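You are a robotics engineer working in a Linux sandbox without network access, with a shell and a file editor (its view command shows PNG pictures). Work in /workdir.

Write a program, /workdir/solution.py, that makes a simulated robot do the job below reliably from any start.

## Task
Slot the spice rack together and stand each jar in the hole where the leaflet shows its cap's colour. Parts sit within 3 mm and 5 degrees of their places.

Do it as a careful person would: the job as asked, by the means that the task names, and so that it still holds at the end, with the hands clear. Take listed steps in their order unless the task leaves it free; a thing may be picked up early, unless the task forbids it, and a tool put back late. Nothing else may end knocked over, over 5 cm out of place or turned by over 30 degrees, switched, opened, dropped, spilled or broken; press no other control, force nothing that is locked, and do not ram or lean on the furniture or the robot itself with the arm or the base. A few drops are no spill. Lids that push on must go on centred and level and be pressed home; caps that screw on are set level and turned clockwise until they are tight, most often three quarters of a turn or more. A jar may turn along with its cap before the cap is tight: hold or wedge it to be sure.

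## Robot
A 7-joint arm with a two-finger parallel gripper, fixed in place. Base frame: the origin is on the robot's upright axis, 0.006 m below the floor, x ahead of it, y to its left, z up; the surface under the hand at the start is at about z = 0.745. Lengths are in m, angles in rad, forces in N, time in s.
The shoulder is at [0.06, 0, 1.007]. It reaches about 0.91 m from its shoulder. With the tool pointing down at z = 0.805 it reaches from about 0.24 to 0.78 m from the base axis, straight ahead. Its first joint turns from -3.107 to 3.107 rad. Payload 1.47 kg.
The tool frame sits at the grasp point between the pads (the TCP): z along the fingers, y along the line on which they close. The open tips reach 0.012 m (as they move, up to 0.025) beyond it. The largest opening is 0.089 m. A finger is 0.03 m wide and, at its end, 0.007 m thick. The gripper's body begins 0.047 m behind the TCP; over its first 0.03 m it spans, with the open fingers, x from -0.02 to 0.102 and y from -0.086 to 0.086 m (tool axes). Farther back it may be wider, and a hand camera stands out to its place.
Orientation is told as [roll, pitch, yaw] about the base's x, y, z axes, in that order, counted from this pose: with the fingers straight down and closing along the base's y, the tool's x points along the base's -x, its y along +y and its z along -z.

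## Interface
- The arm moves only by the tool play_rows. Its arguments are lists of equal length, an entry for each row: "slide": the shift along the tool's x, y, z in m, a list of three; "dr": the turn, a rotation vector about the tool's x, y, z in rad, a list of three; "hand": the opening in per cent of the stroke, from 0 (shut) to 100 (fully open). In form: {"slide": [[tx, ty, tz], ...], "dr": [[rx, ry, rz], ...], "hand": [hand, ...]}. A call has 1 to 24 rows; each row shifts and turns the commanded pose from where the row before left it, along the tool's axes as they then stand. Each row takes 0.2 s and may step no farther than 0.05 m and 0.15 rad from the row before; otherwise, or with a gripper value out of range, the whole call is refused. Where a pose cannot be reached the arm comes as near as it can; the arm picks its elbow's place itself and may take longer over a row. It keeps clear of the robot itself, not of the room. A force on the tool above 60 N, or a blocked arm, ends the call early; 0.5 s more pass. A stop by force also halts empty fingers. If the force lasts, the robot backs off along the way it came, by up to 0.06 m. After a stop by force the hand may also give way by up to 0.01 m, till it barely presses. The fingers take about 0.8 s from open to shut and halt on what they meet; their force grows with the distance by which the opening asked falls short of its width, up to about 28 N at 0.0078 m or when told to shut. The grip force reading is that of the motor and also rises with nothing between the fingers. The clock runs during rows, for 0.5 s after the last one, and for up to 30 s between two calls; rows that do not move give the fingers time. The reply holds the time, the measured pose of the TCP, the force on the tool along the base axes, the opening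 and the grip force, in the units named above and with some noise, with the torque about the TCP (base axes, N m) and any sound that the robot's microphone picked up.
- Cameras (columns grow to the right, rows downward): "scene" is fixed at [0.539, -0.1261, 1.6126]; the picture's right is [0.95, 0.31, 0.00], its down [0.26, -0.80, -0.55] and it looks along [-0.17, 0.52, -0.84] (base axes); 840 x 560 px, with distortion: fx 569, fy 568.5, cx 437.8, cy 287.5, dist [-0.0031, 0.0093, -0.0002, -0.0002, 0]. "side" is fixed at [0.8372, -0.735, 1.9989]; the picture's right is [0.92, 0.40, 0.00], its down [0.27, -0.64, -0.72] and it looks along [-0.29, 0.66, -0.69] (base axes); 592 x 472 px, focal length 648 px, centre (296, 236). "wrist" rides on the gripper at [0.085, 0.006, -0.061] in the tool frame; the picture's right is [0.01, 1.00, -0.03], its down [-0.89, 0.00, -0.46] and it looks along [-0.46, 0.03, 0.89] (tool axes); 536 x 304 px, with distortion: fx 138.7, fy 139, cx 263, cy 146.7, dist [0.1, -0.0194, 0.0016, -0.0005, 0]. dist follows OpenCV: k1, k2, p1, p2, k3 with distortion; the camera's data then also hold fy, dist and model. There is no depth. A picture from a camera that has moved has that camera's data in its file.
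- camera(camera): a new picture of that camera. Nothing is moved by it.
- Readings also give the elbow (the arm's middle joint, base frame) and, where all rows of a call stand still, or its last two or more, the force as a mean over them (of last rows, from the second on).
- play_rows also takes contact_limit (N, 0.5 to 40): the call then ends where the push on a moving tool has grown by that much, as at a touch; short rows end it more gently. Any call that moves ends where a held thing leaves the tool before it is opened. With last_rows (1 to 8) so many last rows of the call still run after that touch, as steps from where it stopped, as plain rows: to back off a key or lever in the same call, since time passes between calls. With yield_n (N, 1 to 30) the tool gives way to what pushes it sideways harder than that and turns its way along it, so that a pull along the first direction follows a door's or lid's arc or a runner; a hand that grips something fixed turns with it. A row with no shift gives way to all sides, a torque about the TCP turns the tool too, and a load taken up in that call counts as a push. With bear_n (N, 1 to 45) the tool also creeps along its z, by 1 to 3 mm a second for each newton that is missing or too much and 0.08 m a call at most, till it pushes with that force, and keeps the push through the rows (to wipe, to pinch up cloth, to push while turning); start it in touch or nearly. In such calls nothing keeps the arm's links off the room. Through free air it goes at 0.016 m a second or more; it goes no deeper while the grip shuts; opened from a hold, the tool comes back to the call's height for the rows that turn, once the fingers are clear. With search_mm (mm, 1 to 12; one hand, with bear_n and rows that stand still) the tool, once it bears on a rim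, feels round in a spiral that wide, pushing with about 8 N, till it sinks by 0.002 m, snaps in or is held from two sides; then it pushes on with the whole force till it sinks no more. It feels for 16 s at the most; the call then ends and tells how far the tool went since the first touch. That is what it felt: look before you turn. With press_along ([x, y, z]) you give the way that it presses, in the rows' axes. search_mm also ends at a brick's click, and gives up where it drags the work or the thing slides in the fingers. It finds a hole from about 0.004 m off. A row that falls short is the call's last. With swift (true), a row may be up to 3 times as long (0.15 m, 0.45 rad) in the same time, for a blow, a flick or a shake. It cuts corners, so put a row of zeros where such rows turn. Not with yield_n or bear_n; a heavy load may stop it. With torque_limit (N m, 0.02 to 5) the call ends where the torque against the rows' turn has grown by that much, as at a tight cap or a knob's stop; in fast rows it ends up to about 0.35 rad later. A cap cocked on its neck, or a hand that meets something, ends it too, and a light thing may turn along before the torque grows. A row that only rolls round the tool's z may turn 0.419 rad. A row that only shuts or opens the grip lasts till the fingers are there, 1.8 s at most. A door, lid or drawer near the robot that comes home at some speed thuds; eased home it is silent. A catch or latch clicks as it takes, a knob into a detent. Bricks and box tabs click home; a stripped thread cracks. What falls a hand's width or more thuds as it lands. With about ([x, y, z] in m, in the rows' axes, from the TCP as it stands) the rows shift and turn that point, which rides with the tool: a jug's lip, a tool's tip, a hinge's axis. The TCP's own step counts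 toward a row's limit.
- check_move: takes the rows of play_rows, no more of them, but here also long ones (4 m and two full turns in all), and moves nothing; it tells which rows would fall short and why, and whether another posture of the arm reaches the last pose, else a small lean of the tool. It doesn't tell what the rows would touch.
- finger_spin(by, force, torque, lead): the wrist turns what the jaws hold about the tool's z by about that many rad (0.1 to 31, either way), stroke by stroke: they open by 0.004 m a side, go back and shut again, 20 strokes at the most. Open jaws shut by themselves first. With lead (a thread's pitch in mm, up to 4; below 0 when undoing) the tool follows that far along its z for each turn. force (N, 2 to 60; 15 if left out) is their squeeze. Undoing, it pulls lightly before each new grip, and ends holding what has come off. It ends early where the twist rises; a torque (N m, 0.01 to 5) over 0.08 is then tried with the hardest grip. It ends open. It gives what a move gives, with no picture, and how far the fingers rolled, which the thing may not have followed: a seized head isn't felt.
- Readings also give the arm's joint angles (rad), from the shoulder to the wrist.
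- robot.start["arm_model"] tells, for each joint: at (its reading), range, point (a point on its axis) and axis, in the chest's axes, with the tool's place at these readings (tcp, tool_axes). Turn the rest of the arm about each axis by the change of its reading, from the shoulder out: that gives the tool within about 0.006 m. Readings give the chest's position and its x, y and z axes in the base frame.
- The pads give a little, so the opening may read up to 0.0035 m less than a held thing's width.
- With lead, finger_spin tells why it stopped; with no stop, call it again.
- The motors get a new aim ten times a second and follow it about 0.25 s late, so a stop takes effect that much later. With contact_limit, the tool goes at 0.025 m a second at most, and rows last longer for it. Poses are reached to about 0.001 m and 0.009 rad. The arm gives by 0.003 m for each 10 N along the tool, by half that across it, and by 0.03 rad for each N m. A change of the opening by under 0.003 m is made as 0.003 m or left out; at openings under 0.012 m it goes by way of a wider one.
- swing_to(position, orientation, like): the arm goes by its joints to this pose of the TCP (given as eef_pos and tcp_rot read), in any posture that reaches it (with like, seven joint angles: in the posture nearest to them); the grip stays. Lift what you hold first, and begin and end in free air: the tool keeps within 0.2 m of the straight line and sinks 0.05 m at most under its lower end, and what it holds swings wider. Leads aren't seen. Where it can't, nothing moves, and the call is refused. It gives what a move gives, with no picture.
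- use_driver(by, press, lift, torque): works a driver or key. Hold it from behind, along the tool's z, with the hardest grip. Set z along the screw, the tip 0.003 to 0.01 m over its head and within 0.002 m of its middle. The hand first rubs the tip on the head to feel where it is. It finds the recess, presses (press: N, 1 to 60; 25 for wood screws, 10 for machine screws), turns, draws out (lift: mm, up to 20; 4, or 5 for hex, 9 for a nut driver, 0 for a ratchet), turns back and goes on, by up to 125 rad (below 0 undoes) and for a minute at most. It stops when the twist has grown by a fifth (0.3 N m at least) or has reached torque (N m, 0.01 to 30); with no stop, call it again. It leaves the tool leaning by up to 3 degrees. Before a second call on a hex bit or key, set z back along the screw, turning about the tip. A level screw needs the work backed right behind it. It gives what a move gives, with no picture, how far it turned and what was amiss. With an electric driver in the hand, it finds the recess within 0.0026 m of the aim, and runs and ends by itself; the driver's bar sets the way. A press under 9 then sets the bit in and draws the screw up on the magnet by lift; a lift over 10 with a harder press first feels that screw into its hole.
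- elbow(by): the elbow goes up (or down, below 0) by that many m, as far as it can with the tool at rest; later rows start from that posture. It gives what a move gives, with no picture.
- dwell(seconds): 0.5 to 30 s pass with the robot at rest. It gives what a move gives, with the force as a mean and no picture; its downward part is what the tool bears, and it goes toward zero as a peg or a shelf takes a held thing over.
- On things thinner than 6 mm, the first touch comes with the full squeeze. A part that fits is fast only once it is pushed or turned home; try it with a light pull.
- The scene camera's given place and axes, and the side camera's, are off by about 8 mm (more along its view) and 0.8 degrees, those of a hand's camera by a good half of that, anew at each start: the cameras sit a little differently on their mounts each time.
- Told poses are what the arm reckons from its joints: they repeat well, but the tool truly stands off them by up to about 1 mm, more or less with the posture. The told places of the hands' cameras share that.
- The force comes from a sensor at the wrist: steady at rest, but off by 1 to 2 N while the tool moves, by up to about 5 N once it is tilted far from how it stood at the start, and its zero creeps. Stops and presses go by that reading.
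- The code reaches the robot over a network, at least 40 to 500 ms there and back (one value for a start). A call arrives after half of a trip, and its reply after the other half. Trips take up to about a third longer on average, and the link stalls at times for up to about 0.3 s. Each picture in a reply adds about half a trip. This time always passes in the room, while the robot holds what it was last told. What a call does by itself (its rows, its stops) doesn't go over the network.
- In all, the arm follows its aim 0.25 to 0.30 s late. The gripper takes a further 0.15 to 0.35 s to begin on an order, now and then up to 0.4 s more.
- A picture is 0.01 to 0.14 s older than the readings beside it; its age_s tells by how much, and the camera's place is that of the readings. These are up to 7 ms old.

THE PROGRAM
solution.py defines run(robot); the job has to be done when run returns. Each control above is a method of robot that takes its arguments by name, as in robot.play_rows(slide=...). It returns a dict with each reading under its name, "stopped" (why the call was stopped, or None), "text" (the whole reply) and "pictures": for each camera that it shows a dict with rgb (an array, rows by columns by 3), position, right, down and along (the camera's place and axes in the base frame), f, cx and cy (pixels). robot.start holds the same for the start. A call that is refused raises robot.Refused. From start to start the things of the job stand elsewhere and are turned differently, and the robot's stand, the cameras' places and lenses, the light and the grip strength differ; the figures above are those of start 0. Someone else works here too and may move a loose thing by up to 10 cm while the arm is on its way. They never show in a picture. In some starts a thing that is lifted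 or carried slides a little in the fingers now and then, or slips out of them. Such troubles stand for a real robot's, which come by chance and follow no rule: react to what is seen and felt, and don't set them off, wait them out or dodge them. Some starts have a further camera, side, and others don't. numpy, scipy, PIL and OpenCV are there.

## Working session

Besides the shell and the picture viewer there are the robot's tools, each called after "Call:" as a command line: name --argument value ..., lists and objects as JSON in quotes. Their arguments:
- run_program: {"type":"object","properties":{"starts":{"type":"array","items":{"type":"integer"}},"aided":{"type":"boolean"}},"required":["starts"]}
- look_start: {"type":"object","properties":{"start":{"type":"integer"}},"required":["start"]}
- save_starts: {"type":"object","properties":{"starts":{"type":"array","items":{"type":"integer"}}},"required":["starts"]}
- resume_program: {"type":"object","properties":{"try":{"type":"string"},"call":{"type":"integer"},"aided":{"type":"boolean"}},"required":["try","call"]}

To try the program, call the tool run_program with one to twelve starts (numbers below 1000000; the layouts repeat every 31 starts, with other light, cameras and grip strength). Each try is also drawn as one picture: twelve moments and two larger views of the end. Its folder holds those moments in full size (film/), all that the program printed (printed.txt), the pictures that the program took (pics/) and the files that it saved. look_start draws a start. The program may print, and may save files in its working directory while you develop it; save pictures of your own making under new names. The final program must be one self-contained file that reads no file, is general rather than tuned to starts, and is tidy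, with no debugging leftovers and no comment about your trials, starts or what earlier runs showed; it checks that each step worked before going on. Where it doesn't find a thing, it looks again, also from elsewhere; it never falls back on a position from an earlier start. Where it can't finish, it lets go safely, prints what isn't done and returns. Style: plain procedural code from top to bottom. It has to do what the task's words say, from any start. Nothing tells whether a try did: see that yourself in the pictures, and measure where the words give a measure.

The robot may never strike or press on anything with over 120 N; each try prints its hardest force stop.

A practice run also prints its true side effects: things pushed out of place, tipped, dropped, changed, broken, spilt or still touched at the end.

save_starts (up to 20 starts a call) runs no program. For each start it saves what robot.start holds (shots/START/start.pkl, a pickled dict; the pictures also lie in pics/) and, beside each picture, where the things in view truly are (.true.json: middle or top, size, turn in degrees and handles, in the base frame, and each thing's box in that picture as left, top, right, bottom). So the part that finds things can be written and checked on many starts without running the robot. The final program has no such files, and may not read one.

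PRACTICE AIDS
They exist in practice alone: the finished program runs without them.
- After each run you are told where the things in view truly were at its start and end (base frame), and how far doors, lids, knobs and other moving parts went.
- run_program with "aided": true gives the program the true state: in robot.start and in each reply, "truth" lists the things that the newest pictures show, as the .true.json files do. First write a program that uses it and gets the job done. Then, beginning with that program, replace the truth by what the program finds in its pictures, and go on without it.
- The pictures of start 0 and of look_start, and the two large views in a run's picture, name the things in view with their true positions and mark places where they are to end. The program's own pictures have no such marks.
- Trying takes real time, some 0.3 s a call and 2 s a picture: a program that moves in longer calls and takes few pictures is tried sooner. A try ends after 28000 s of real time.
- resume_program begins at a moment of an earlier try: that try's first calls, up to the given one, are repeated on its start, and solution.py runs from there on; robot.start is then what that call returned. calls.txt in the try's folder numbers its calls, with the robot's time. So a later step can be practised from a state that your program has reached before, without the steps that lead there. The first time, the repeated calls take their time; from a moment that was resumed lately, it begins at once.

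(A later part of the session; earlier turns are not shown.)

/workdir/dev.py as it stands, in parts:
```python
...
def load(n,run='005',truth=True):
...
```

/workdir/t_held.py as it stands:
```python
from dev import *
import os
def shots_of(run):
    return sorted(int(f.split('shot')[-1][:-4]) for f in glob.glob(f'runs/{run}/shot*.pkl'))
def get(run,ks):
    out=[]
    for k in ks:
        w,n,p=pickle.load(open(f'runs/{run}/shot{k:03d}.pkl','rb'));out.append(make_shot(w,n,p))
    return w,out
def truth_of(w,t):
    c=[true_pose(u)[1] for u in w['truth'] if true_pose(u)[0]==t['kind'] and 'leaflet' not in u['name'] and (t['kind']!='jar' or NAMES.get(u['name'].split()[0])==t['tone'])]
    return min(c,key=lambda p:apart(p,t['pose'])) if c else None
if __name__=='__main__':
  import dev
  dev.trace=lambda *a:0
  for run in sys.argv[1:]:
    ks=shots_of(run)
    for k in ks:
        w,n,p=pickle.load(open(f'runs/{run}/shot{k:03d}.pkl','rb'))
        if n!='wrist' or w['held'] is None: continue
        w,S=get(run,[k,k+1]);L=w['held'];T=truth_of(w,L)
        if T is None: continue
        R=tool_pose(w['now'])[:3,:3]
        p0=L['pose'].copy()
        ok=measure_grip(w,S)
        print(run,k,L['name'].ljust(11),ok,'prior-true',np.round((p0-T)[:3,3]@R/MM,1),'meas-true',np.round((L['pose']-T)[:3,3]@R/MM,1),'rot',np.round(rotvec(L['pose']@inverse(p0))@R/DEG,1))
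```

```bash
cd /workdir; cat harness.py build.sh ed.py summ.py dev.py; ls; ls runs 2>/dev/null | tail -30
```

```text
# ---- development harness
import pickle as _pk, os as _os, time as _tm
np.set_printoptions(suppress=True, linewidth=200, precision=3)
_D = dict(calls=0, shots=0, step=0, t0=_tm.time(), log=None, last=[], w=None)
def trace(*a, **k):
    if a[0] == 'note': a[1].update(k); return
    if a[0] == 'match' and a[1] == 'foot': return
    if a[0] == 'plan' and a[2]:
        p = a[2]; a = a[:2] + ('%s rank %d gap %.1f there %.1f slack %s take %s leave %s' % ('direct' if p['direct'] else 'STOP', p['rank'], p['gap'] / MM, p['there'] / MM, p['slack'], np.round(to_polar(p['take'])[:6], 2), np.round(to_polar(p['leave'])[:6], 2)),)
    if _D['log'] is None: _D['log'] = open('trace.txt', 'w')
    print('[%d]' % _D['calls'], *a, file=_D['log'], flush=True)
class _Rb:
    def __init__(s, r): s.r = r; s.start = r.start; s.Refused = r.Refused
    def __getattr__(s, n):
        def f(**k):
            try: r = getattr(s.r, n)(**k)
            except s.Refused as e: trace('REFUSED', n, e); raise
            _D['calls'] += 1
            if r.get('truth'): _D['truth'] = r['truth']
            for line in r['text'].split('\n'):
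                if 'sound' in line or 'heard' in line or 'thud' in line: trace('SOUND', line[:150])
            if r.get('stopped') and 'as much as was asked' not in r['stopped']: trace('STOPPED', r['stopped'][:200])
            if np.linalg.norm(r.get('ft_force', 0)) > 8: trace('FORCE', r['ft_force'])
            return r
        return f
def _slim(w):
    d = {k: v for k, v in w.items() if k != 'robot'}
    d['now'] = {k: v for k, v in w['now'].items() if k != 'pictures'}
    return d
_make_shot = make_shot
def make_shot(w, name, picture):
    _pk.dump((dict(_slim(w), truth=_D.get('truth')), name, picture), open('shot%03d.pkl' % _D['calls'], 'wb'))
    return _make_shot(w, name, picture)
_do_step = do_step
def do_step(w, *a):
    _D['step'] += 1
    _pk.dump((_slim(w), _D['calls']), open('step%02d.pkl' % _D['step'], 'wb'))
    if _D['step'] > LAST: raise SystemError('last step')
    trace('STEP', _D['step'], a[0], 'real %.0f cpu %.0f sim %.0f' % (_tm.time() - _D['t0'], _tm.process_time(), w['now']['time']), w['now']['joint angles'])
    return _do_step(w, *a)
_run = run
def run(robot):
    global new_world, survey
    rb = _Rb(robot)
    if RESUME:
        w, _D['calls'] = _pk.load(open('/workdir/runs/%s/step%02d.pkl' % RESUME, 'rb'))[:2]
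        w['robot'] = rb; _D['step'] = RESUME[1] - 1
        new_world = lambda r: w
        survey = lambda w: None
    try: _run(rb)
    except Exception as e:
        import traceback
        trace('CRASH', traceback.format_exc()); print('CRASH', repr(e))
    trace('END', 'real %.0f cpu %.0f' % (_tm.time() - _D['t0'], _tm.process_time()))
#!/bin/bash
# build.sh final | build.sh dev [LAST] [TRY STEP]
cd /workdir
if [ "$1" = final ]; then cat src/*.py | grep -v '^ *trace(' > solution.py
else
cat src/*.py harness.py > solution.py
echo "LAST = ${2:-99}" >> solution.py
if [ -n "$3" ]; then echo "RESUME = ('$3', $4)" >> solution.py
python3 -c "import pickle;print('resume at call',pickle.load(open('runs/$3/step%02d.pkl'%$4,'rb'))[1])"
else echo "RESUME = None" >> solution.py; fi
fi
python3 -c "import solution"; rm -rf __pycache__
import re
F={k:'/workdir/src/'+v for k,v in dict(a='a_shapes.py',b='b_vision.py',c='c_search.py',d='d_motion.py',e='e_task.py').items()};F['h']='/workdir/harness.py'
def sub(f,a,b):
    f=F[f];s=open(f).read(); assert s.count(a)==1,(f,a,s.count(a)); open(f,'w').write(s.replace(a,b))
def func(f,name,new):
    f=F[f];s=open(f).read()
    i=s.index('\ndef %s('%name)+1; m=re.search(r'\n\n\n(?=\S)|\Z',s[i:]); j=i+m.start()
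    if not new.strip(): open(f,'w').write(s[:i]+s[j+3:] if m.group() else s[:i-2]); return
    open(f,'w').write(s[:i]+new.strip('\n')+(s[j:] if m.group() else '\n'))
"""summ.py RUNPREFIX : compact summary of traces, and the end state against the truth of the last shots"""
import re
from t_held import *
for d in sorted(glob.glob('runs/%s*'%sys.argv[1]),key=lambda d:int(d.split('start')[1])):
    if not os.path.exists(d+'/trace.txt'): print(d,'no trace');continue
    L=open(d+'/trace.txt').read().split('\n');pk=[];ev=[]
    for l in L:
        if 'STEP' in l: pk.append(0)
        if 'peck False' in l: pk[-1]+=1
        if re.search('SETBACK|STOP|FORCE|REFUSED|CRASH|SOUND|Error',l) or ('survey' in l and '] []' not in l): ev.append('   s%d '%len(pk)+l[:130])
    run=d.split('/')[1];ks=shots_of(run);T={};w=None
    for k in ks[-5:]:
        w=pickle.load(open(f'{d}/shot{k:03d}.pkl','rb'))[0]
        if w['truth'] and (not T or len(w['truth'])>=len(T)): T=w['truth']
    res=''
    if T and w['order']:
        w=dict(w,mm=T[0]['size'][0]/270,foot=dict(pose=true_pose(T[0])[1]),things=[]);E=[]
        for name,home,_ in steps(w):
            c=[true_pose(u)[1] for u in T if (KIND.get(u['name']) or NAMES.get(u['name'].split()[0],'')+' jar')==name]
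            if c: E.append((min(apart(p,home_pose(w,home)) for p in c)/MM,name))
        res='scale %.2f worst %.1f %s of %d'%(w['mm']/MM,*max(E),len(E))
    print(run,res,'pecks',pk,[l for l in L if 'END' in l])
    for e in ev[:int(sys.argv[2]) if sys.argv[2:] else 12]: print(e)
import pickle,json,glob,time,sys
for f in sorted(glob.glob('/workdir/src/*.py')): exec(compile(open(f).read(),f,'exec'))
from mont import mont
np.set_printoptions(suppress=True,linewidth=170,precision=3)
KIND={'spice rack foot':'foot','stepped side':'side','jar holder':'holder','riser board':'riser','step shelf':'shelf'}
class Rb: pass
def true_pose(t):
    k=KIND.get(t['name'],'jar');Z=turn([0,0,t['yaw']*DEG])
    R=Z
    if k=='side':R=Z@turn([0,0,np.pi/2])@ON_EDGE
    if k=='riser' or (k=='jar' and t['tilt']>45):R=Z@ON_EDGE
    return k,frame(t['centre'],R)
def world(st):
    rb=Rb();rb.start=st
    return dict(robot=rb,now=st,held=None,mm=MM,things=[],mount=dict(scene=np.eye(4),wrist=np.eye(4)),middle=np.array([0.4,0.38,0.74]),table=0.74,leaflet=None)
def load(n,run='005',truth=True):
    st,L=pickle.load(open(f'/workdir/runs/{run}_start{n}/log.pkl','rb'))
    w=world(st)
    T=list(st['truth'])
    for l in L:
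        for t in l['truth'] or []:
            if 'jar' in t['name'] and t['name'] not in [u['name'] for u in T]: T.append(t)
    w['middle']=np.array(T[0]['centre'])
    w['table']=T[0]['foot_top_z'][0]
    if truth:
        w['things']=[dict(zip(('kind','pose'),true_pose(t)),name=t['name']) for t in T]
        w['mm']=T[0]['size'][0]/270
    shots=[]
    for l in L:
        w['now']=l['now'];shots.append(make_shot(w,l['name'],l['pic']))
    return w,shots,T
def draw(w,shot,things=None,s=2,box=None):
    im=np.clip(shot['image']*170,0,255).astype(np.uint8)
    im=cv2.resize(im,None,fx=s,fy=s,interpolation=cv2.INTER_CUBIC)
    for t in things or w['things']:
        if t['pose'] is None: continue
        e=visible_edges(w,shot,t)
        if len(e[0])<3:continue
        P,r,m,q=measure_edges(w,shot,t,e,0.001)
        for uv,mi,qi in zip(project(w,shot,P),m,q):
            cv2.circle(im,tuple(np.round((uv+0.5)*s-0.5).astype(int)),1,(0,255,0) if abs(mi)<1 and qi>0.3 else (255,0,0),-1)
    if box: im=im[int(box[1]*s):int(box[3]*s),int(box[0]*s):int(box[2]*s)]
    return im

def trace(*a): print(*a)
NAMES=dict(paprika='red',chilli='orange',turmeric='yellow',basil='green',ginger='teal',salt='blue',sumac='purple',garlic='pink',cumin='brown',pepper='black')
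def kit():
    return [dict(kind=k,tone=t,name=k,pose=None) for k,t in [('foot','dark wood'),('holder','light wood'),('holder','light wood'),('riser','light wood'),('side','light wood'),('side','light wood'),('shelf','dark wood')]]+[dict(kind='jar',tone=c,name=c,pose=None) for c in CAPS]
def compare(w,T):
    s=''
    for t in w['things']:
        if t['pose'] is None: s+=' %s:NONE'%t['name'];continue
        c=[true_pose(u)[1] for u in T if true_pose(u)[0]==t['kind'] and (t['kind']!='jar' or NAMES[u['name'].split()[0]]==t['tone'])]
        if not c: s+=' %s:?'%t['name'];continue
        p=min(c,key=lambda p:apart(p,t['pose']));ax=2 if t['kind']=='jar' else 0
        d=p[:3,ax]@t['pose'][:3,ax]
        if t['kind'] in('holder','shelf','riser'):d=abs(d)
        s+=' %s:%.1f/%.0f'%(t['name'][:3],apart(p,t['pose'])*1000,np.arccos(np.clip(d,-1,1))/DEG)
    return s
def plan_text(p):
    return 'None' if p is None else 'rank %d gap %.1f there %.1f slack %s take %s leave %s'%(p['rank'],p['gap']/MM,p['there']/MM,p['slack'],np.round(to_polar(p['take'])[:6],2),np.round(to_polar(p['leave'])[:6],2))
QUIET=[False]
def trace(*a,**k):
    if a[0]=='note': a[1].update(k); return
    if not QUIET[0]: print(*a)
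def step_world(run,k):
    w=pickle.load(open(f'/workdir/runs/{run}/step{k:02d}.pkl','rb'))[0]
    if 'beds' not in w: w['beds']=beds(pickle.load(open(f'/workdir/runs/{run}/step01.pkl','rb'))[0])
    return w
import os
def top_view(w,shots=None,marks=(),z=0,res=0.002,span=0.55):
    line=np.arange(-span,span,res)
    grid=np.r_[w['middle'][:2],w['table']+z]+np.stack(np.meshgrid(line,-line,0.0),-1)[:,:,0]
    L=[]
    for s in shots or w['survey']:
        px=project(w,s,grid);seen=in_picture(s,px)*sample(clear_of_robot(w,s),px/4)>0.9
        c=sample(s['image'],px);c[~seen]=np.nan;L.append(c)
    import warnings;warnings.simplefilter('ignore')
    im=np.clip(np.nan_to_num(np.nanmedian(L,0))*170,0,255).astype(np.uint8)
    P=lambda p:(int((p[0]-w['middle'][0]+span)/res),int((-(p[1]-w['middle'][1])+span)/res))
    for t in obstacles(w):
        for p in outward(t['pose'],surface_points(w,t['kind']))[::3]: cv2.circle(im,P(p),0,(255,0,255),-1)
    for r in (.3,.5,.68): cv2.circle(im,P(SHOULDER),int(r/res),(0,200,255),1)
    for p in marks: cv2.circle(im,P(p),4,(0,255,0),-1)
    return im
ba.py
build.sh
cal0.pkl
cal1.0.pkl
cal2.2.pkl
crop.py
dev.py
ed.py
exp
harness.py
meas.py
mont.py
o1.txt
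pics
runs
shots
solution.py
src
start0
summ.py
t_a.py
t_b.py
t_cal.py
t_dim.py
t_grip.py
t_grip2.py
t_held.py
t_leaf.py
t_moved.py
t_plan.py
t_search.py
t_sim.py
t_survey.py
t_view.py
t_x.py
v
005_start15
005_start2
005_start3
005_start6
005_start7
005_start9
006_start3
007_start1
008_start1
009_start13
009_start2
009_start3
009_start6
010_start0
012_start3
012_start6
013_start0
013_start1
013_start10
013_start11
013_start14
013_start15
013_start4
013_start5
013_start7
013_start8
013_start9
014_start0
014_start15
014_start7
```

```bash
cd /workdir; sed -n 22,45p src/d_motion.py; cat t_held.py; cat t_moved.py; df -h /workdir | tail -1; du -sh runs; cat runs/014_start15/trace.txt | cut -c1-200 | sed -n 1,200p | grep -n -E "STOP|SETBACK|SOUND|STEP" | head -50
```

```text
    return np.r_[bearing(out), np.hypot(out[0], out[1]), pose[2, 3], wrap(heading - bearing(out)),
                 rotvec(turn(-heading * UP) @ axes)]


def from_polar(azimuth, radius, height, heading, *lean):
    place = np.r_[SHOULDER[:2] + radius * np.array([np.cos(azimuth), np.sin(azimuth)]), height]
    return frame(place, turn((azimuth + heading) * UP) @ turn(lean or (0, 0, 0)) @ FACE_DOWN)


def arc(start, end):
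    """Poses from one to another round the shoulder, which keeps the wrist within its range."""
    a, b = to_polar(start), to_polar(end)
    way = b - a
    length = np.linalg.norm([way[0] * max(a[1], b[1]), way[1], way[2]])
    angle = abs(way[0] + way[3]) + np.linalg.norm(way[4:])
    return [from_polar(*polar) for polar in np.linspace(a, b, 2 + int(max(length / 0.034, angle / 0.135)))[1:]]


def straight(start, end, stride=0.03):
    """Poses from one to another along a straight line."""
    swing, shift = rotvec(end @ inverse(start)), end[:3, 3] - start[:3, 3]
    shares = np.linspace(0, 1, 2 + int(max(np.linalg.norm(shift), 0.25 * np.linalg.norm(swing)) / stride))[1:]
    return [frame(start[:3, 3] + share * shift, turn(share * swing) @ start[:3, :3]) for share in shares]

from dev import *
import os
def shots_of(run):
    return sorted(int(f.split('shot')[-1][:-4]) for f in glob.glob(f'runs/{run}/shot*.pkl'))
def get(run,ks):
    out=[]
    for k in ks:
        w,n,p=pickle.load(open(f'runs/{run}/shot{k:03d}.pkl','rb'));out.append(make_shot(w,n,p))
    return w,out
def truth_of(w,t):
    c=[true_pose(u)[1] for u in w['truth'] if true_pose(u)[0]==t['kind'] and 'leaflet' not in u['name'] and (t['kind']!='jar' or NAMES.get(u['name'].split()[0])==t['tone'])]
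    return min(c,key=lambda p:apart(p,t['pose'])) if c else None
if __name__=='__main__':
  import dev
  dev.trace=lambda *a:0
  for run in sys.argv[1:]:
    ks=shots_of(run)
    for k in ks:
        w,n,p=pickle.load(open(f'runs/{run}/shot{k:03d}.pkl','rb'))
        if n!='wrist' or w['held'] is None: continue
        w,S=get(run,[k,k+1]);L=w['held'];T=truth_of(w,L)
        if T is None: continue
        R=tool_pose(w['now'])[:3,:3]
        p0=L['pose'].copy()
        ok=measure_grip(w,S)
        print(run,k,L['name'].ljust(11),ok,'prior-true',np.round((p0-T)[:3,3]@R/MM,1),'meas-true',np.round((L['pose']-T)[:3,3]@R/MM,1),'rot',np.round(rotvec(L['pose']@inverse(p0))@R/DEG,1))
"""t_moved.py PREFIX: things that moved by >6 mm between pictures while not being handled; in-hand slides"""
from t_held import *
for d in sorted(glob.glob('runs/%s*'%sys.argv[1]),key=lambda d:int(d.split('start')[1])):
    run=d[5:];prev={};out=[];ptcp=None
    for k in shots_of(run)[:400]:
        w=pickle.load(open(f'{d}/shot{k:03d}.pkl','rb'))[0]
        if not w['truth']: continue
        tcp=np.array(w['now']['eef_pos']);cur={}
        for t in w['truth']: cur.setdefault(t['name'],[]).append(np.array(t['centre']))
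        for n,ps in cur.items():
            for p in ps:
                if n in prev and len(prev[n])>=len(ps):
                    q=min(prev[n],key=lambda q:np.linalg.norm(q-p))
                    if np.linalg.norm(q-p)>0.006 and np.linalg.norm((p-tcp)[:2])>0.045 and abs(p[2]-q[2])<0.012: out.append('%d %s %d'%(k,n,np.linalg.norm(q-p)/MM))
            if len(ps)>=len(prev.get(n,[])): prev[n]=ps
    if out: print(run,out[:8])
/dev/vda        252G  6.0G   76G   8% /
4.6G	runs
44:[36] STEP 1 side real 119 cpu 53 sim 100 [0.974, 0.318, -0.07, 1.656, 0.023, 0.915, 0.012]
57:[61] STEP 2 side real 180 cpu 54 sim 176 [0.501, 0.028, -0.332, 2.152, 0.016, 0.866, 0.009]
71:[86] STEP 3 riser real 229 cpu 56 sim 228 [0.454, 0.03, -0.279, 2.15, 0.003, 0.867, 0.024]
75:[94] STOPPED stopped in row 5: the held thing left the tool; the commanded pose is now the measured one
76:[94] SETBACK the riser has slipped out of the fingers
107:[129] STEP 4 shelf real 305 cpu 61 sim 321 [0.792, 0.037, -0.623, 2.15, 0.023, 0.86, 0.014]
123:[156] STEP 5 holder real 353 cpu 64 sim 377 [0.609, 0.035, -0.44, 2.149, 0.017, 0.86, 0.012]
138:[181] STEP 6 holder real 402 cpu 67 sim 426 [0.515, 0.037, -0.344, 2.143, 0.01, 0.862, 0.017]
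152:[204] STEP 7 purple jar real 450 cpu 69 sim 474 [0.761, 0.044, -0.593, 2.143, 0.028, 0.86, 0.003]
156:[212] STOPPED stopped in row 5: the held thing left the tool; the commanded pose is now the measured one
157:[212] SETBACK the purple jar has slipped out of the fingers
158:[213] STOPPED stopped in row 2: the held thing left the tool; the commanded pose is now the measured one
159:[214] SETBACK free_hands the arm did not get where it was sent (stopped in row 2: the held thing left the tool; the commanded pose is now the measured one)
187:[247] STEP 8 orange jar real 551 cpu 84 sim 578 [0.279, 0.834, -0.054, 0.887, 0.56, 2.011, 0.773]
198:[265] STEP 9 brown jar real 590 cpu 87 sim 614 [0.356, 0.176, 0.08, 1.817, -0.024, 1.147, -1.014]
```

```bash
cd /workdir; sed -n 208,220p runs/014_start15/calls.txt | cut -c1-330; echo; sed -n 91,99p runs/014_start15/calls.txt | cut -c1-330; sed -n 152,187p runs/014_start15/trace.txt | cut -c1-220; ls runs/014_start15 | head -20
```

```text
208 485.4 s play_rows
209 485.7 s camera
210 486.2 s camera
211 488.6 s play_rows
212 490.1 s play_rows
213 491.1 s play_rows
214 492.6 s play_rows
215 495.1 s play_rows
216 500.1 s play_rows
217 500.4 s camera
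218 507.5 s play_rows
219 509.4 s play_rows
220 510.8 s elbow

91 241.8 s camera
92 242.3 s camera
93 244.5 s play_rows
94 246.3 s play_rows
95 249.0 s play_rows
96 253.9 s play_rows
97 254.3 s camera
98 260.4 s play_rows
99 260.8 s camera
[204] STEP 7 purple jar real 450 cpu 69 sim 474 [0.761, 0.044, -0.593, 2.143, 0.028, 0.86, 0.003]
[204] plan purple jar direct rank 0 gap 12.0 there 12.0 slack 0.02 take [ 0.21  0.59  0.82 -0.02 -0.   -0.  ] leave [ 0.51  0.54  0.9  -0.1  -0.    0.  ]
[207] refit purple jar 2.0 [98] [0.6 0.5 0. ] [-0.  0. -0.]
[211] gripped 0.0406 0.0392 [-0.5, 0.2, -0.2] [-0.01, -0.1, 0.01]
[212] STOPPED stopped in row 5: the held thing left the tool; the commanded pose is now the measured one
[212] SETBACK the purple jar has slipped out of the fingers
[213] STOPPED stopped in row 2: the held thing left the tool; the commanded pose is now the measured one
[214] SETBACK free_hands the arm did not get where it was sent (stopped in row 2: the held thing left the tool; the commanded pose is now the measured one)
[219] elbow [0.405, 0.644, -0.602, 1.216, 0.353, 1.386, 1.121]
[220]   now [0.312, 0.609, -0.45, 1.223, 0.257, 1.365, 1.171]
[227] refit foot 1.52 [891, 234, 171, 13, 1079, 1899, 771] [0.1 0.5 0. ] [-0.   0.   0.1]
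[227] refit foot 1.52 [891, 234, 171, 13, 1074, 1898, 771] [-0. -0.  0.] [-0.  0. -0.]
[227] refit red jar 2.07 [207] [ 0.2  0.2 -0.2] [-0. -0.  0.]
[227] refit orange jar 2.15 [239] [ 0.2 -0.3 -0.2] [-0.  0. -0.]
[227] refit yellow jar 2.32 [146] [-0.   0.6 -0.2] [ 0.  0. -0.]
[227] refit green jar 2.03 [73] [-0.7 -0.1  0. ] [0. 0. 0.]
[227] refit teal jar 2.01 [88] [-0.2 -0.   0.1] [0. 0. 0.]
[227] refit blue jar 1.99 [101] [-0.2 -0.1 -0.1] [-0. -0. -0.]
[227] refit pink jar 2.07 [164] [ 0.3  0.3 -0.4] [-0.  0. -0.]
[227] refit brown jar 1.85 [263] [-2.4  0.2 -1.2] [-0.  0. -0.]
[227] refit black jar 2.02 [143] [ 0.8 -1.2  0.8] [-0.  0. -0.]
[227] match purple jar [0.12 0.16 0.13]
[227] match purple jar [0.12 0.16 0.13 0.02 0.1  0.11]
[227] match purple jar [0.52 0.77 0.34 0.04 0.06 0.06 0.28 0.44 0.3  0.11 0.19 0.18 0.27 0.15 0.05 0.12 0.1  0.11 0.32 0.18 0.01 0.18 0.12 0.1  0.   0.   0.01 0.01 0.01 0.03 0.02 0.   0.02 0.11 0.11 0.06]
[227] plan purple jar direct rank 7 gap 1.7 there 11.2 slack 0.008 take [ 0.29  0.6   0.77  1.38  0.19 -0.78] leave [ 0.49  0.55  0.89 -0.95 -0.    0.79]
[230] refit purple jar 1.67 [58] [0.4 0.  0.4] [-0.  -0.5  0. ]
[234] gone? purple jar 0.28 64
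[235] gripped 0.0403 0.0392 [-0.5, 0.2, -0.3] [0.08, -0.06, -0.02]
[240] refit purple jar 1.8 [95] [-0.4 -0.3 -0.3] [-0.   0.3  0. ]
[240] refit foot 1.56 [236, 66, 108, 13, 536, 648, 235] [ 0.1 -0.7  0. ] [ 0. -0. -0.]
[242] peck True [[0.4, 0.7, 28.2], [0.7, 0.5, 21.7]] [-0.8, 0.2, -1.7] [0.01, -0.08, -0.01]
[243] down [0.3 0.  0.6] [-0.8, 0.0, -0.5] [0.05, -0.04, -0.01]
[247] refit foot 1.55 [213, 66, 90, 13, 518, 514, 200] [-0.   0.5  0. ] [-0.  -0.  -0.1]
[247] refit purple jar 1.66 [96] [ 0.6  0.5 -0.7] [ 0.5  0.4 -0. ]
[247] sits purple jar [-0.2  0.5 -0.2] [ 0.1  0.5 -0. ]
[247] STEP 8 orange jar real 551 cpu 84 sim 578 [0.279, 0.834, -0.054, 0.887, 0.56, 2.011, 0.773]
calls.txt
film
film.png
pics
printed.txt
shot000.pkl
shot003.pkl
shot004.pkl
shot008.pkl
shot011.pkl
shot014.pkl
shot017.pkl
shot020.pkl
shot022.pkl
shot024.pkl
shot026.pkl
shot029.pkl
shot032.pkl
shot034.pkl
shot036.pkl
```

```bash
cd /workdir; grep -l "left the tool" runs/*/trace.txt; for f in $(grep -l "left the tool" runs/*/trace.txt | grep -v 014); do grep -B3 -A3 "STOPPED.*left the tool" $f | cut -c1-170; done; cat runs/014_start15/printed.txt
```

```text
runs/013_start7/trace.txt
runs/014_start15/trace.txt
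[188] plan purple jar direct rank 0 gap 12.0 there 11.8 slack 0.02 take [ 0.76  0.58  0.82  0.01 -0.   -0.  ] leave [ 1.31  0.57  0.89  0.9  -0.   -0.  ]
[191] refit purple jar 1.63 [103] [0.7 0.2 0. ] [-0.  0.  0.]
[195] gripped 0.0364 0.0349 [0.1, 0.8, 1.3] [-0.13, 0.02, -0.01]
[196] STOPPED stopped in row 5: the held thing left the tool; the commanded pose is now the measured one
[196] SETBACK the arm did not get where it was sent (stopped in row 5: the held thing left the tool; the commanded pose is now the measured one)
[197] SETBACK free_hands the purple jar has slipped out of the fingers
[209] refit foot 1.5 [706, 1092, 1646, 16, 230, 130, 487] [-0.   0.3  0.1] [-0.   0.  -0.1]
--
[246] plan brown jar direct rank 0 gap 12.0 there 11.5 slack 0.02 take [ 1.08  0.65  0.81  0.01  0.   -0.  ] leave [ 1.16  0.55  0.89  1.4  -0.   -0.  ]
[249] refit brown jar 2.09 [111] [-0.7  0.8  0. ] [-0. -0.  0.]
[253] gripped 0.0364 0.0349 [-0.2, 1.0, 1.3] [-0.16, -0.04, -0.02]
[255] STOPPED stopped in row 5: the held thing left the tool; the commanded pose is now the measured one
[255] SETBACK the brown jar has slipped out of the fingers
[259] STOPPED stopped in row 17: the arm was blocked (hand on something outside); the commanded pose is now the measured one
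[259] SETBACK look_round the arm did not get where it was sent (stopped in row 17: the arm was blocked (hand on something outside); the commanded pose is now the measured
Looking again: the riser has slipped out of the fingers.
Looking again: the purple jar has slipped out of the fingers.
Trying again: the arm did not get where it was sent (stopped in row 2: the held thing left the tool; the commanded pose is now the measured one).
The rack is built and each jar stands in its hole.
```

```bash
cd /workdir; cat > solution.py <<'E'
import numpy as np
def run(robot):
    def show(r):
        print(r['time'], r['eef_pos'], r['gripper_width'], r['gripper_force'], r.get('ft_force'), r['stopped'])
        for t in r.get('truth') or []:
            if 'sumac' in t['name']: print('   ', t['centre'], t['tilt'])
    show(dict(robot.start, stopped=None))
    z=[[0,0,0]]
    show(robot.play_rows(slide=[[0,0,-0.04/3]]*3+z*2, dr=z*5, hand=[0]*5))
    show(robot.camera(camera='wrist'))
    for i in range(3):
        show(robot.play_rows(slide=z*3, dr=z*3, hand=[0]*3))
        show(robot.camera(camera='wrist'))
E
```

```text
(no output)
```

Call:
resume_program --try "014_start15" --call 211 --aided true

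```text
start 15: the program crashed; ended at 491 s after 2 calls; force stops 0; side effects: the hand isn't clear of sumac jar; picture: runs/015_start15/film.png
truly, at the start (base frame, m): spice rack foot middle [0.497, 0.167, 0.749], turned -86.0 degrees; stepped side middle [0.317, 0.335, 0.806], turned 94.0 degrees; jar holder middle [0.282, 0.146, 0.76], turned 105.0 degrees; stepped side middle [0.478, 0.345, 0.806], turned 94.0 degrees; jar holder middle [0.396, 0.406, 0.76], turned -176.0 degrees; riser board middle [0.371, 0.134, 0.782], turned 99.0 degrees; step shelf middle [0.389, 0.49, 0.76], turned 6.0 degrees; sumac jar middle [0.639, 0.124, 0.786], turned 57.0 degrees; chilli jar middle [0.594, -0.093, 0.793], turned -75.0 degrees; cumin jar middle [0.755, -0.083, 0.786], turned 55.0 degrees; garlic jar middle [0.462, -0.049, 0.793], turned -2.0 degrees; ginger jar middle [0.408, -0.103, 0.793], turned -107.0 degrees; paprika jar middle [0.382, -0.029, 0.793], turned -109.0 degrees; salt jar middle [0.461, -0.103, 0.793], turned 14.0 degrees; pepper jar middle [0.521, -0.159, 0.786], turned 92.0 degrees; basil jar middle [0.319, -0.192, 0.786], turned -59.0 degrees
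truly, at the end (base frame, m): spice rack foot middle [0.501, 0.166, 0.749], turned -86.0 degrees; stepped side middle [0.509, 0.035, 0.804], turned -87.0 degrees; jar holder middle [0.54, 0.169, 0.849], turned 94.0 degrees; stepped side middle [0.492, 0.298, 0.804], turned -87.0 degrees; jar holder middle [0.462, 0.164, 0.793], turned -86.0 degrees; riser board middle [0.518, 0.168, 0.779], turned 94.0 degrees; step shelf middle [0.539, 0.168, 0.816], turned 94.0 degrees; sumac jar middle [0.638, 0.126, 0.786], turned 47.0 degrees; chilli jar middle [0.594, -0.093, 0.793], turned -75.0 degrees; cumin jar middle [0.755, -0.083, 0.786], turned 55.0 degrees; garlic jar middle [0.462, -0.049, 0.793], turned -2.0 degrees; ginger jar middle [0.408, -0.103, 0.793], turned -107.0 degrees; paprika jar middle [0.382, -0.029, 0.793], turned -109.0 degrees; salt jar middle [0.461, -0.103, 0.793], turned 14.0 degrees; pepper jar middle [0.521, -0.159, 0.786], turned 92.0 degrees; basil jar middle [0.319, -0.192, 0.786], turned -59.0 degrees
488.6 [0.639, 0.1241, 0.8181] 0.0406 21.3 [-0.5, 0.2, -0.2] None
    [0.639, 0.124, 0.786] 0
490.1 [0.6383, 0.1239, 0.8582] 0.0285 1.6 [-0.4, -0.1, -0.2] stopped in row 5: the held thing left the tool; the commanded pose is now the measured one
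    [0.638, 0.126, 0.786] 0
Traceback (most recent call last):
  File "solution.py", line 10, in run
    show(robot.camera(camera='wrist'))
    ~~~~^^^^^^^^^^^^^^^^^^^^^^^^^^^^^^
  File "solution.py", line 4, in show
    print(r['time'], r['eef_pos'], r['gripper_width'], r['gripper_force'], r.get('ft_force'), r['stopped'])
          ~^^^^^^^^
KeyError: 'time'
```

```bash
cd /workdir; cat > solution.py <<'E'
import numpy as np
def run(robot):
    def show(r):
        print(r.get('time'), r.get('eef_pos'), r.get('gripper_width'), r.get('gripper_force'), r.get('ft_force'), r.get('stopped'))
        for t in r.get('truth') or []:
            if 'sumac' in t['name']: print('   ', t['centre'], t['tilt'])
    z=[[0,0,0]]
    show(robot.play_rows(slide=[[0,0,-0.04/3]]*3+z*2, dr=z*5, hand=[0]*5))
    for i in range(2):
        show(robot.play_rows(slide=z*3, dr=z*3, hand=[0]*3))
    show(robot.play_rows(slide=[[0,0,-0.04/3]]*3+z*2, dr=z*5, hand=[0]*5))
    show(robot.camera(camera='wrist'))
E
cat > /tmp/q.py <<'E'
from t_held import *
for k in shots_of('014_start15'):
    if 209<=k<=227:
        w=pickle.load(open(f'runs/014_start15/shot{k:03d}.pkl','rb'))[0]
        print(k,w['now']['eef_pos'],w['now']['gripper_width'],[(t['centre'],t['tilt']) for t in w['truth'] if 'sumac' in t['name']])
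E
PYTHONPATH=. python3 /tmp/q.py
```

```text
Traceback (most recent call last):
  File "/tmp/q.py", line 1, in <module>
    from t_held import *
  File "/workdir/t_held.py", line 1, in <module>
    from dev import *
  File "/workdir/dev.py", line 2, in <module>
    for f in sorted(glob.glob('/workdir/src/*.py')): exec(compile(open(f).read(),f,'exec'))
                                                     ~~~~^^^^^^^^^^^^^^^^^^^^^^^^^^^^^^^^^^
  File "/workdir/src/a_shapes.py", line 3, in <module>
    import cv2
ModuleNotFoundError: No module named 'cv2'
```

Call:
resume_program --try "014_start15" --call 211 --aided true

```text
start 15: the program ran to its end; ended at 496 s after 5 calls; force stops 0; side effects: sumac jar is still touched; picture: runs/016_start15/film.png
truly, at the start (base frame, m): spice rack foot middle [0.497, 0.167, 0.749], turned -86.0 degrees; stepped side middle [0.317, 0.335, 0.806], turned 94.0 degrees; jar holder middle [0.282, 0.146, 0.76], turned 105.0 degrees; stepped side middle [0.478, 0.345, 0.806], turned 94.0 degrees; jar holder middle [0.396, 0.406, 0.76], turned -176.0 degrees; riser board middle [0.371, 0.134, 0.782], turned 99.0 degrees; step shelf middle [0.389, 0.49, 0.76], turned 6.0 degrees; sumac jar middle [0.639, 0.124, 0.786], turned 57.0 degrees; chilli jar middle [0.594, -0.093, 0.793], turned -75.0 degrees; cumin jar middle [0.755, -0.083, 0.786], turned 55.0 degrees; garlic jar middle [0.462, -0.049, 0.793], turned -2.0 degrees; ginger jar middle [0.408, -0.103, 0.793], turned -107.0 degrees; paprika jar middle [0.382, -0.029, 0.793], turned -109.0 degrees; salt jar middle [0.461, -0.103, 0.793], turned 14.0 degrees; pepper jar middle [0.521, -0.159, 0.786], turned 92.0 degrees; basil jar middle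 [0.319, -0.192, 0.786], turned -59.0 degrees
truly, at the end (base frame, m): spice rack foot middle [0.501, 0.166, 0.749], turned -86.0 degrees; stepped side middle [0.509, 0.035, 0.804], turned -87.0 degrees; jar holder middle [0.54, 0.169, 0.849], turned 94.0 degrees; stepped side middle [0.492, 0.298, 0.804], turned -87.0 degrees; jar holder middle [0.462, 0.164, 0.793], turned -86.0 degrees; riser board middle [0.518, 0.168, 0.779], turned 94.0 degrees; step shelf middle [0.539, 0.168, 0.816], turned 94.0 degrees; sumac jar middle [0.638, 0.124, 0.865], turned 57.0 degrees; chilli jar middle [0.594, -0.093, 0.793], turned -75.0 degrees; cumin jar middle [0.755, -0.083, 0.786], turned 55.0 degrees; garlic jar middle [0.462, -0.049, 0.793], turned -2.0 degrees; ginger jar middle [0.408, -0.103, 0.793], turned -107.0 degrees; paprika jar middle [0.382, -0.029, 0.793], turned -109.0 degrees; salt jar middle [0.461, -0.103, 0.793], turned 14.0 degrees; pepper jar middle [0.521, -0.159, 0.786], turned 92.0 degrees; basil jar middle [0.319, -0.192, 0.786], turned -59.0 degrees
490.4 [0.638, 0.1242, 0.8579] 0.0406 22.1 [-0.5, -0.2, -1.5] None
    [0.638, 0.124, 0.825] 0
491.9 [0.638, 0.1242, 0.8579] 0.0406 21.5 [-0.5, 0.0, -1.5] None
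    [0.638, 0.124, 0.825] 0
493.4 [0.638, 0.1242, 0.8579] 0.0406 21.8 [-0.5, 0.0, -1.5] None
    [0.638, 0.124, 0.825] 0
495.4 [0.6385, 0.1245, 0.8982] 0.0406 21.7 [-0.3, -0.2, -1.5] None
    [0.638, 0.124, 0.865] 0
None None None None None None
    [0.638, 0.125, 0.865] 0
```

```bash
cd /workdir; cp /tmp/q.py t_q.py; python3 t_q.py; cat t_sim.py | head -60
```

```text
209 [0.6389, 0.124, 0.8183] 0.0589 [([0.639, 0.124, 0.786], 0)]
210 [0.6389, 0.124, 0.8183] 0.0589 [([0.639, 0.124, 0.786], 0)]
217 [0.3827, 0.0696, 1.0792] 0.0 [([0.624, 0.193, 0.76], 90)]
221 [0.6887, 0.0113, 0.976] 0.089 [([0.624, 0.193, 0.76], 90)]
223 [0.7206, 0.1577, 0.9676] 0.089 [([0.624, 0.193, 0.76], 90)]
225 [0.6223, 0.1344, 0.9405] 0.089 [([0.624, 0.193, 0.76], 90)]
227 [0.6042, 0.2425, 0.977] 0.089 [([0.624, 0.193, 0.76], 90)]
"""t_sim.py PREFIX : kinematic dry run of every step (plan + travels) from saved worlds"""
from t_held import *
import dev
from multiprocessing import Pool
QUIET[0]=True
def one(d):
    run=d[5:];out=[];ranks=[];stat=dict(head=1,lean=0,bend=1)
    def mv(w,poses):
        for p in poses: stat['head']=min(stat['head'],headroom(w,p));stat['bend']=min(stat['bend'],posture(p)[2])
        w['aim']=poses[-1]
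    dev.move=mv
    w=step_world(run,1);mind_cabinet(w,'leaflet',w['leaflet']['pose']);w['now']['joint angles']=[0]*7;t0=time.time()
    for name,home,depths in steps(w):
        for n in range(3):
            try:
                plans=[plan_move(w,t,home_pose(w,home)) for t in loose(w) if t['name']==name]
                p=max(filter(None,plans),key=lambda p:(p['direct'],to_polar(p['take'])[1]),default=None)
                if p is None: raise RuntimeError('no plan')
                t=p['thing'];ranks.append('%d%s'%(p['rank'],'' if p['direct'] else 'S')+('(%.0f/%.0f)'%(p['gap']/MM,p['there']/MM) if min(p['gap'],p['there'])<0.002 else ''))
                tips=outward(p['take'],hand_points(p['width']))[:,2].min()
                w['now']['gripper_width']=p['width']+p['slack']
                travel(w,shifted(p['take'],(max(height_range(w,t['kind'],t['pose'])[1]+0.025,over_jars(w))-tips)*UP))
                w['aim']=p['take'];w['held']=t;w['grip']=p['grip'];w['now']['gripper_width']=p['width'];rise(w,0.04)
                g=shifted(p['leave'],(depths[0]*w['mm']+0.03)*UP);travel(w,g)
                if apart(g,w['aim'])>0.002 or np.linalg.norm(rotvec(g@inverse(w['aim'])))>0.01: out.append(name+' hover eased')
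                w['aim']=p['leave'];t['pose']=p['leave']@p['grip'];w['held']=None;rise(w,0.07)
                if p['direct']:
                    t['home']=home;dev.look=lambda *a:[0]
                    look_at_rack(w);break
            except RuntimeError as e: out.append(name+': '+str(e));w['held']=None;break
    for tour in (OVER_THE_TABLE,ROUND_THE_TABLE):
        for pt in outward(w['foot']['pose'],tour):
            try: look_at(w,pt,0,0.25,0.32)
            except RuntimeError as e: out.append('tour '+str(e))
    return run,' '.join(ranks),'head %.0f bend %.2f %.0fs'%(stat['head']/MM,stat['bend'],time.time()-t0),out
if __name__=='__main__':
    for r in Pool(2).imap(one,sorted(glob.glob('runs/%s*'%sys.argv[1]))): print(*r,flush=True)
```

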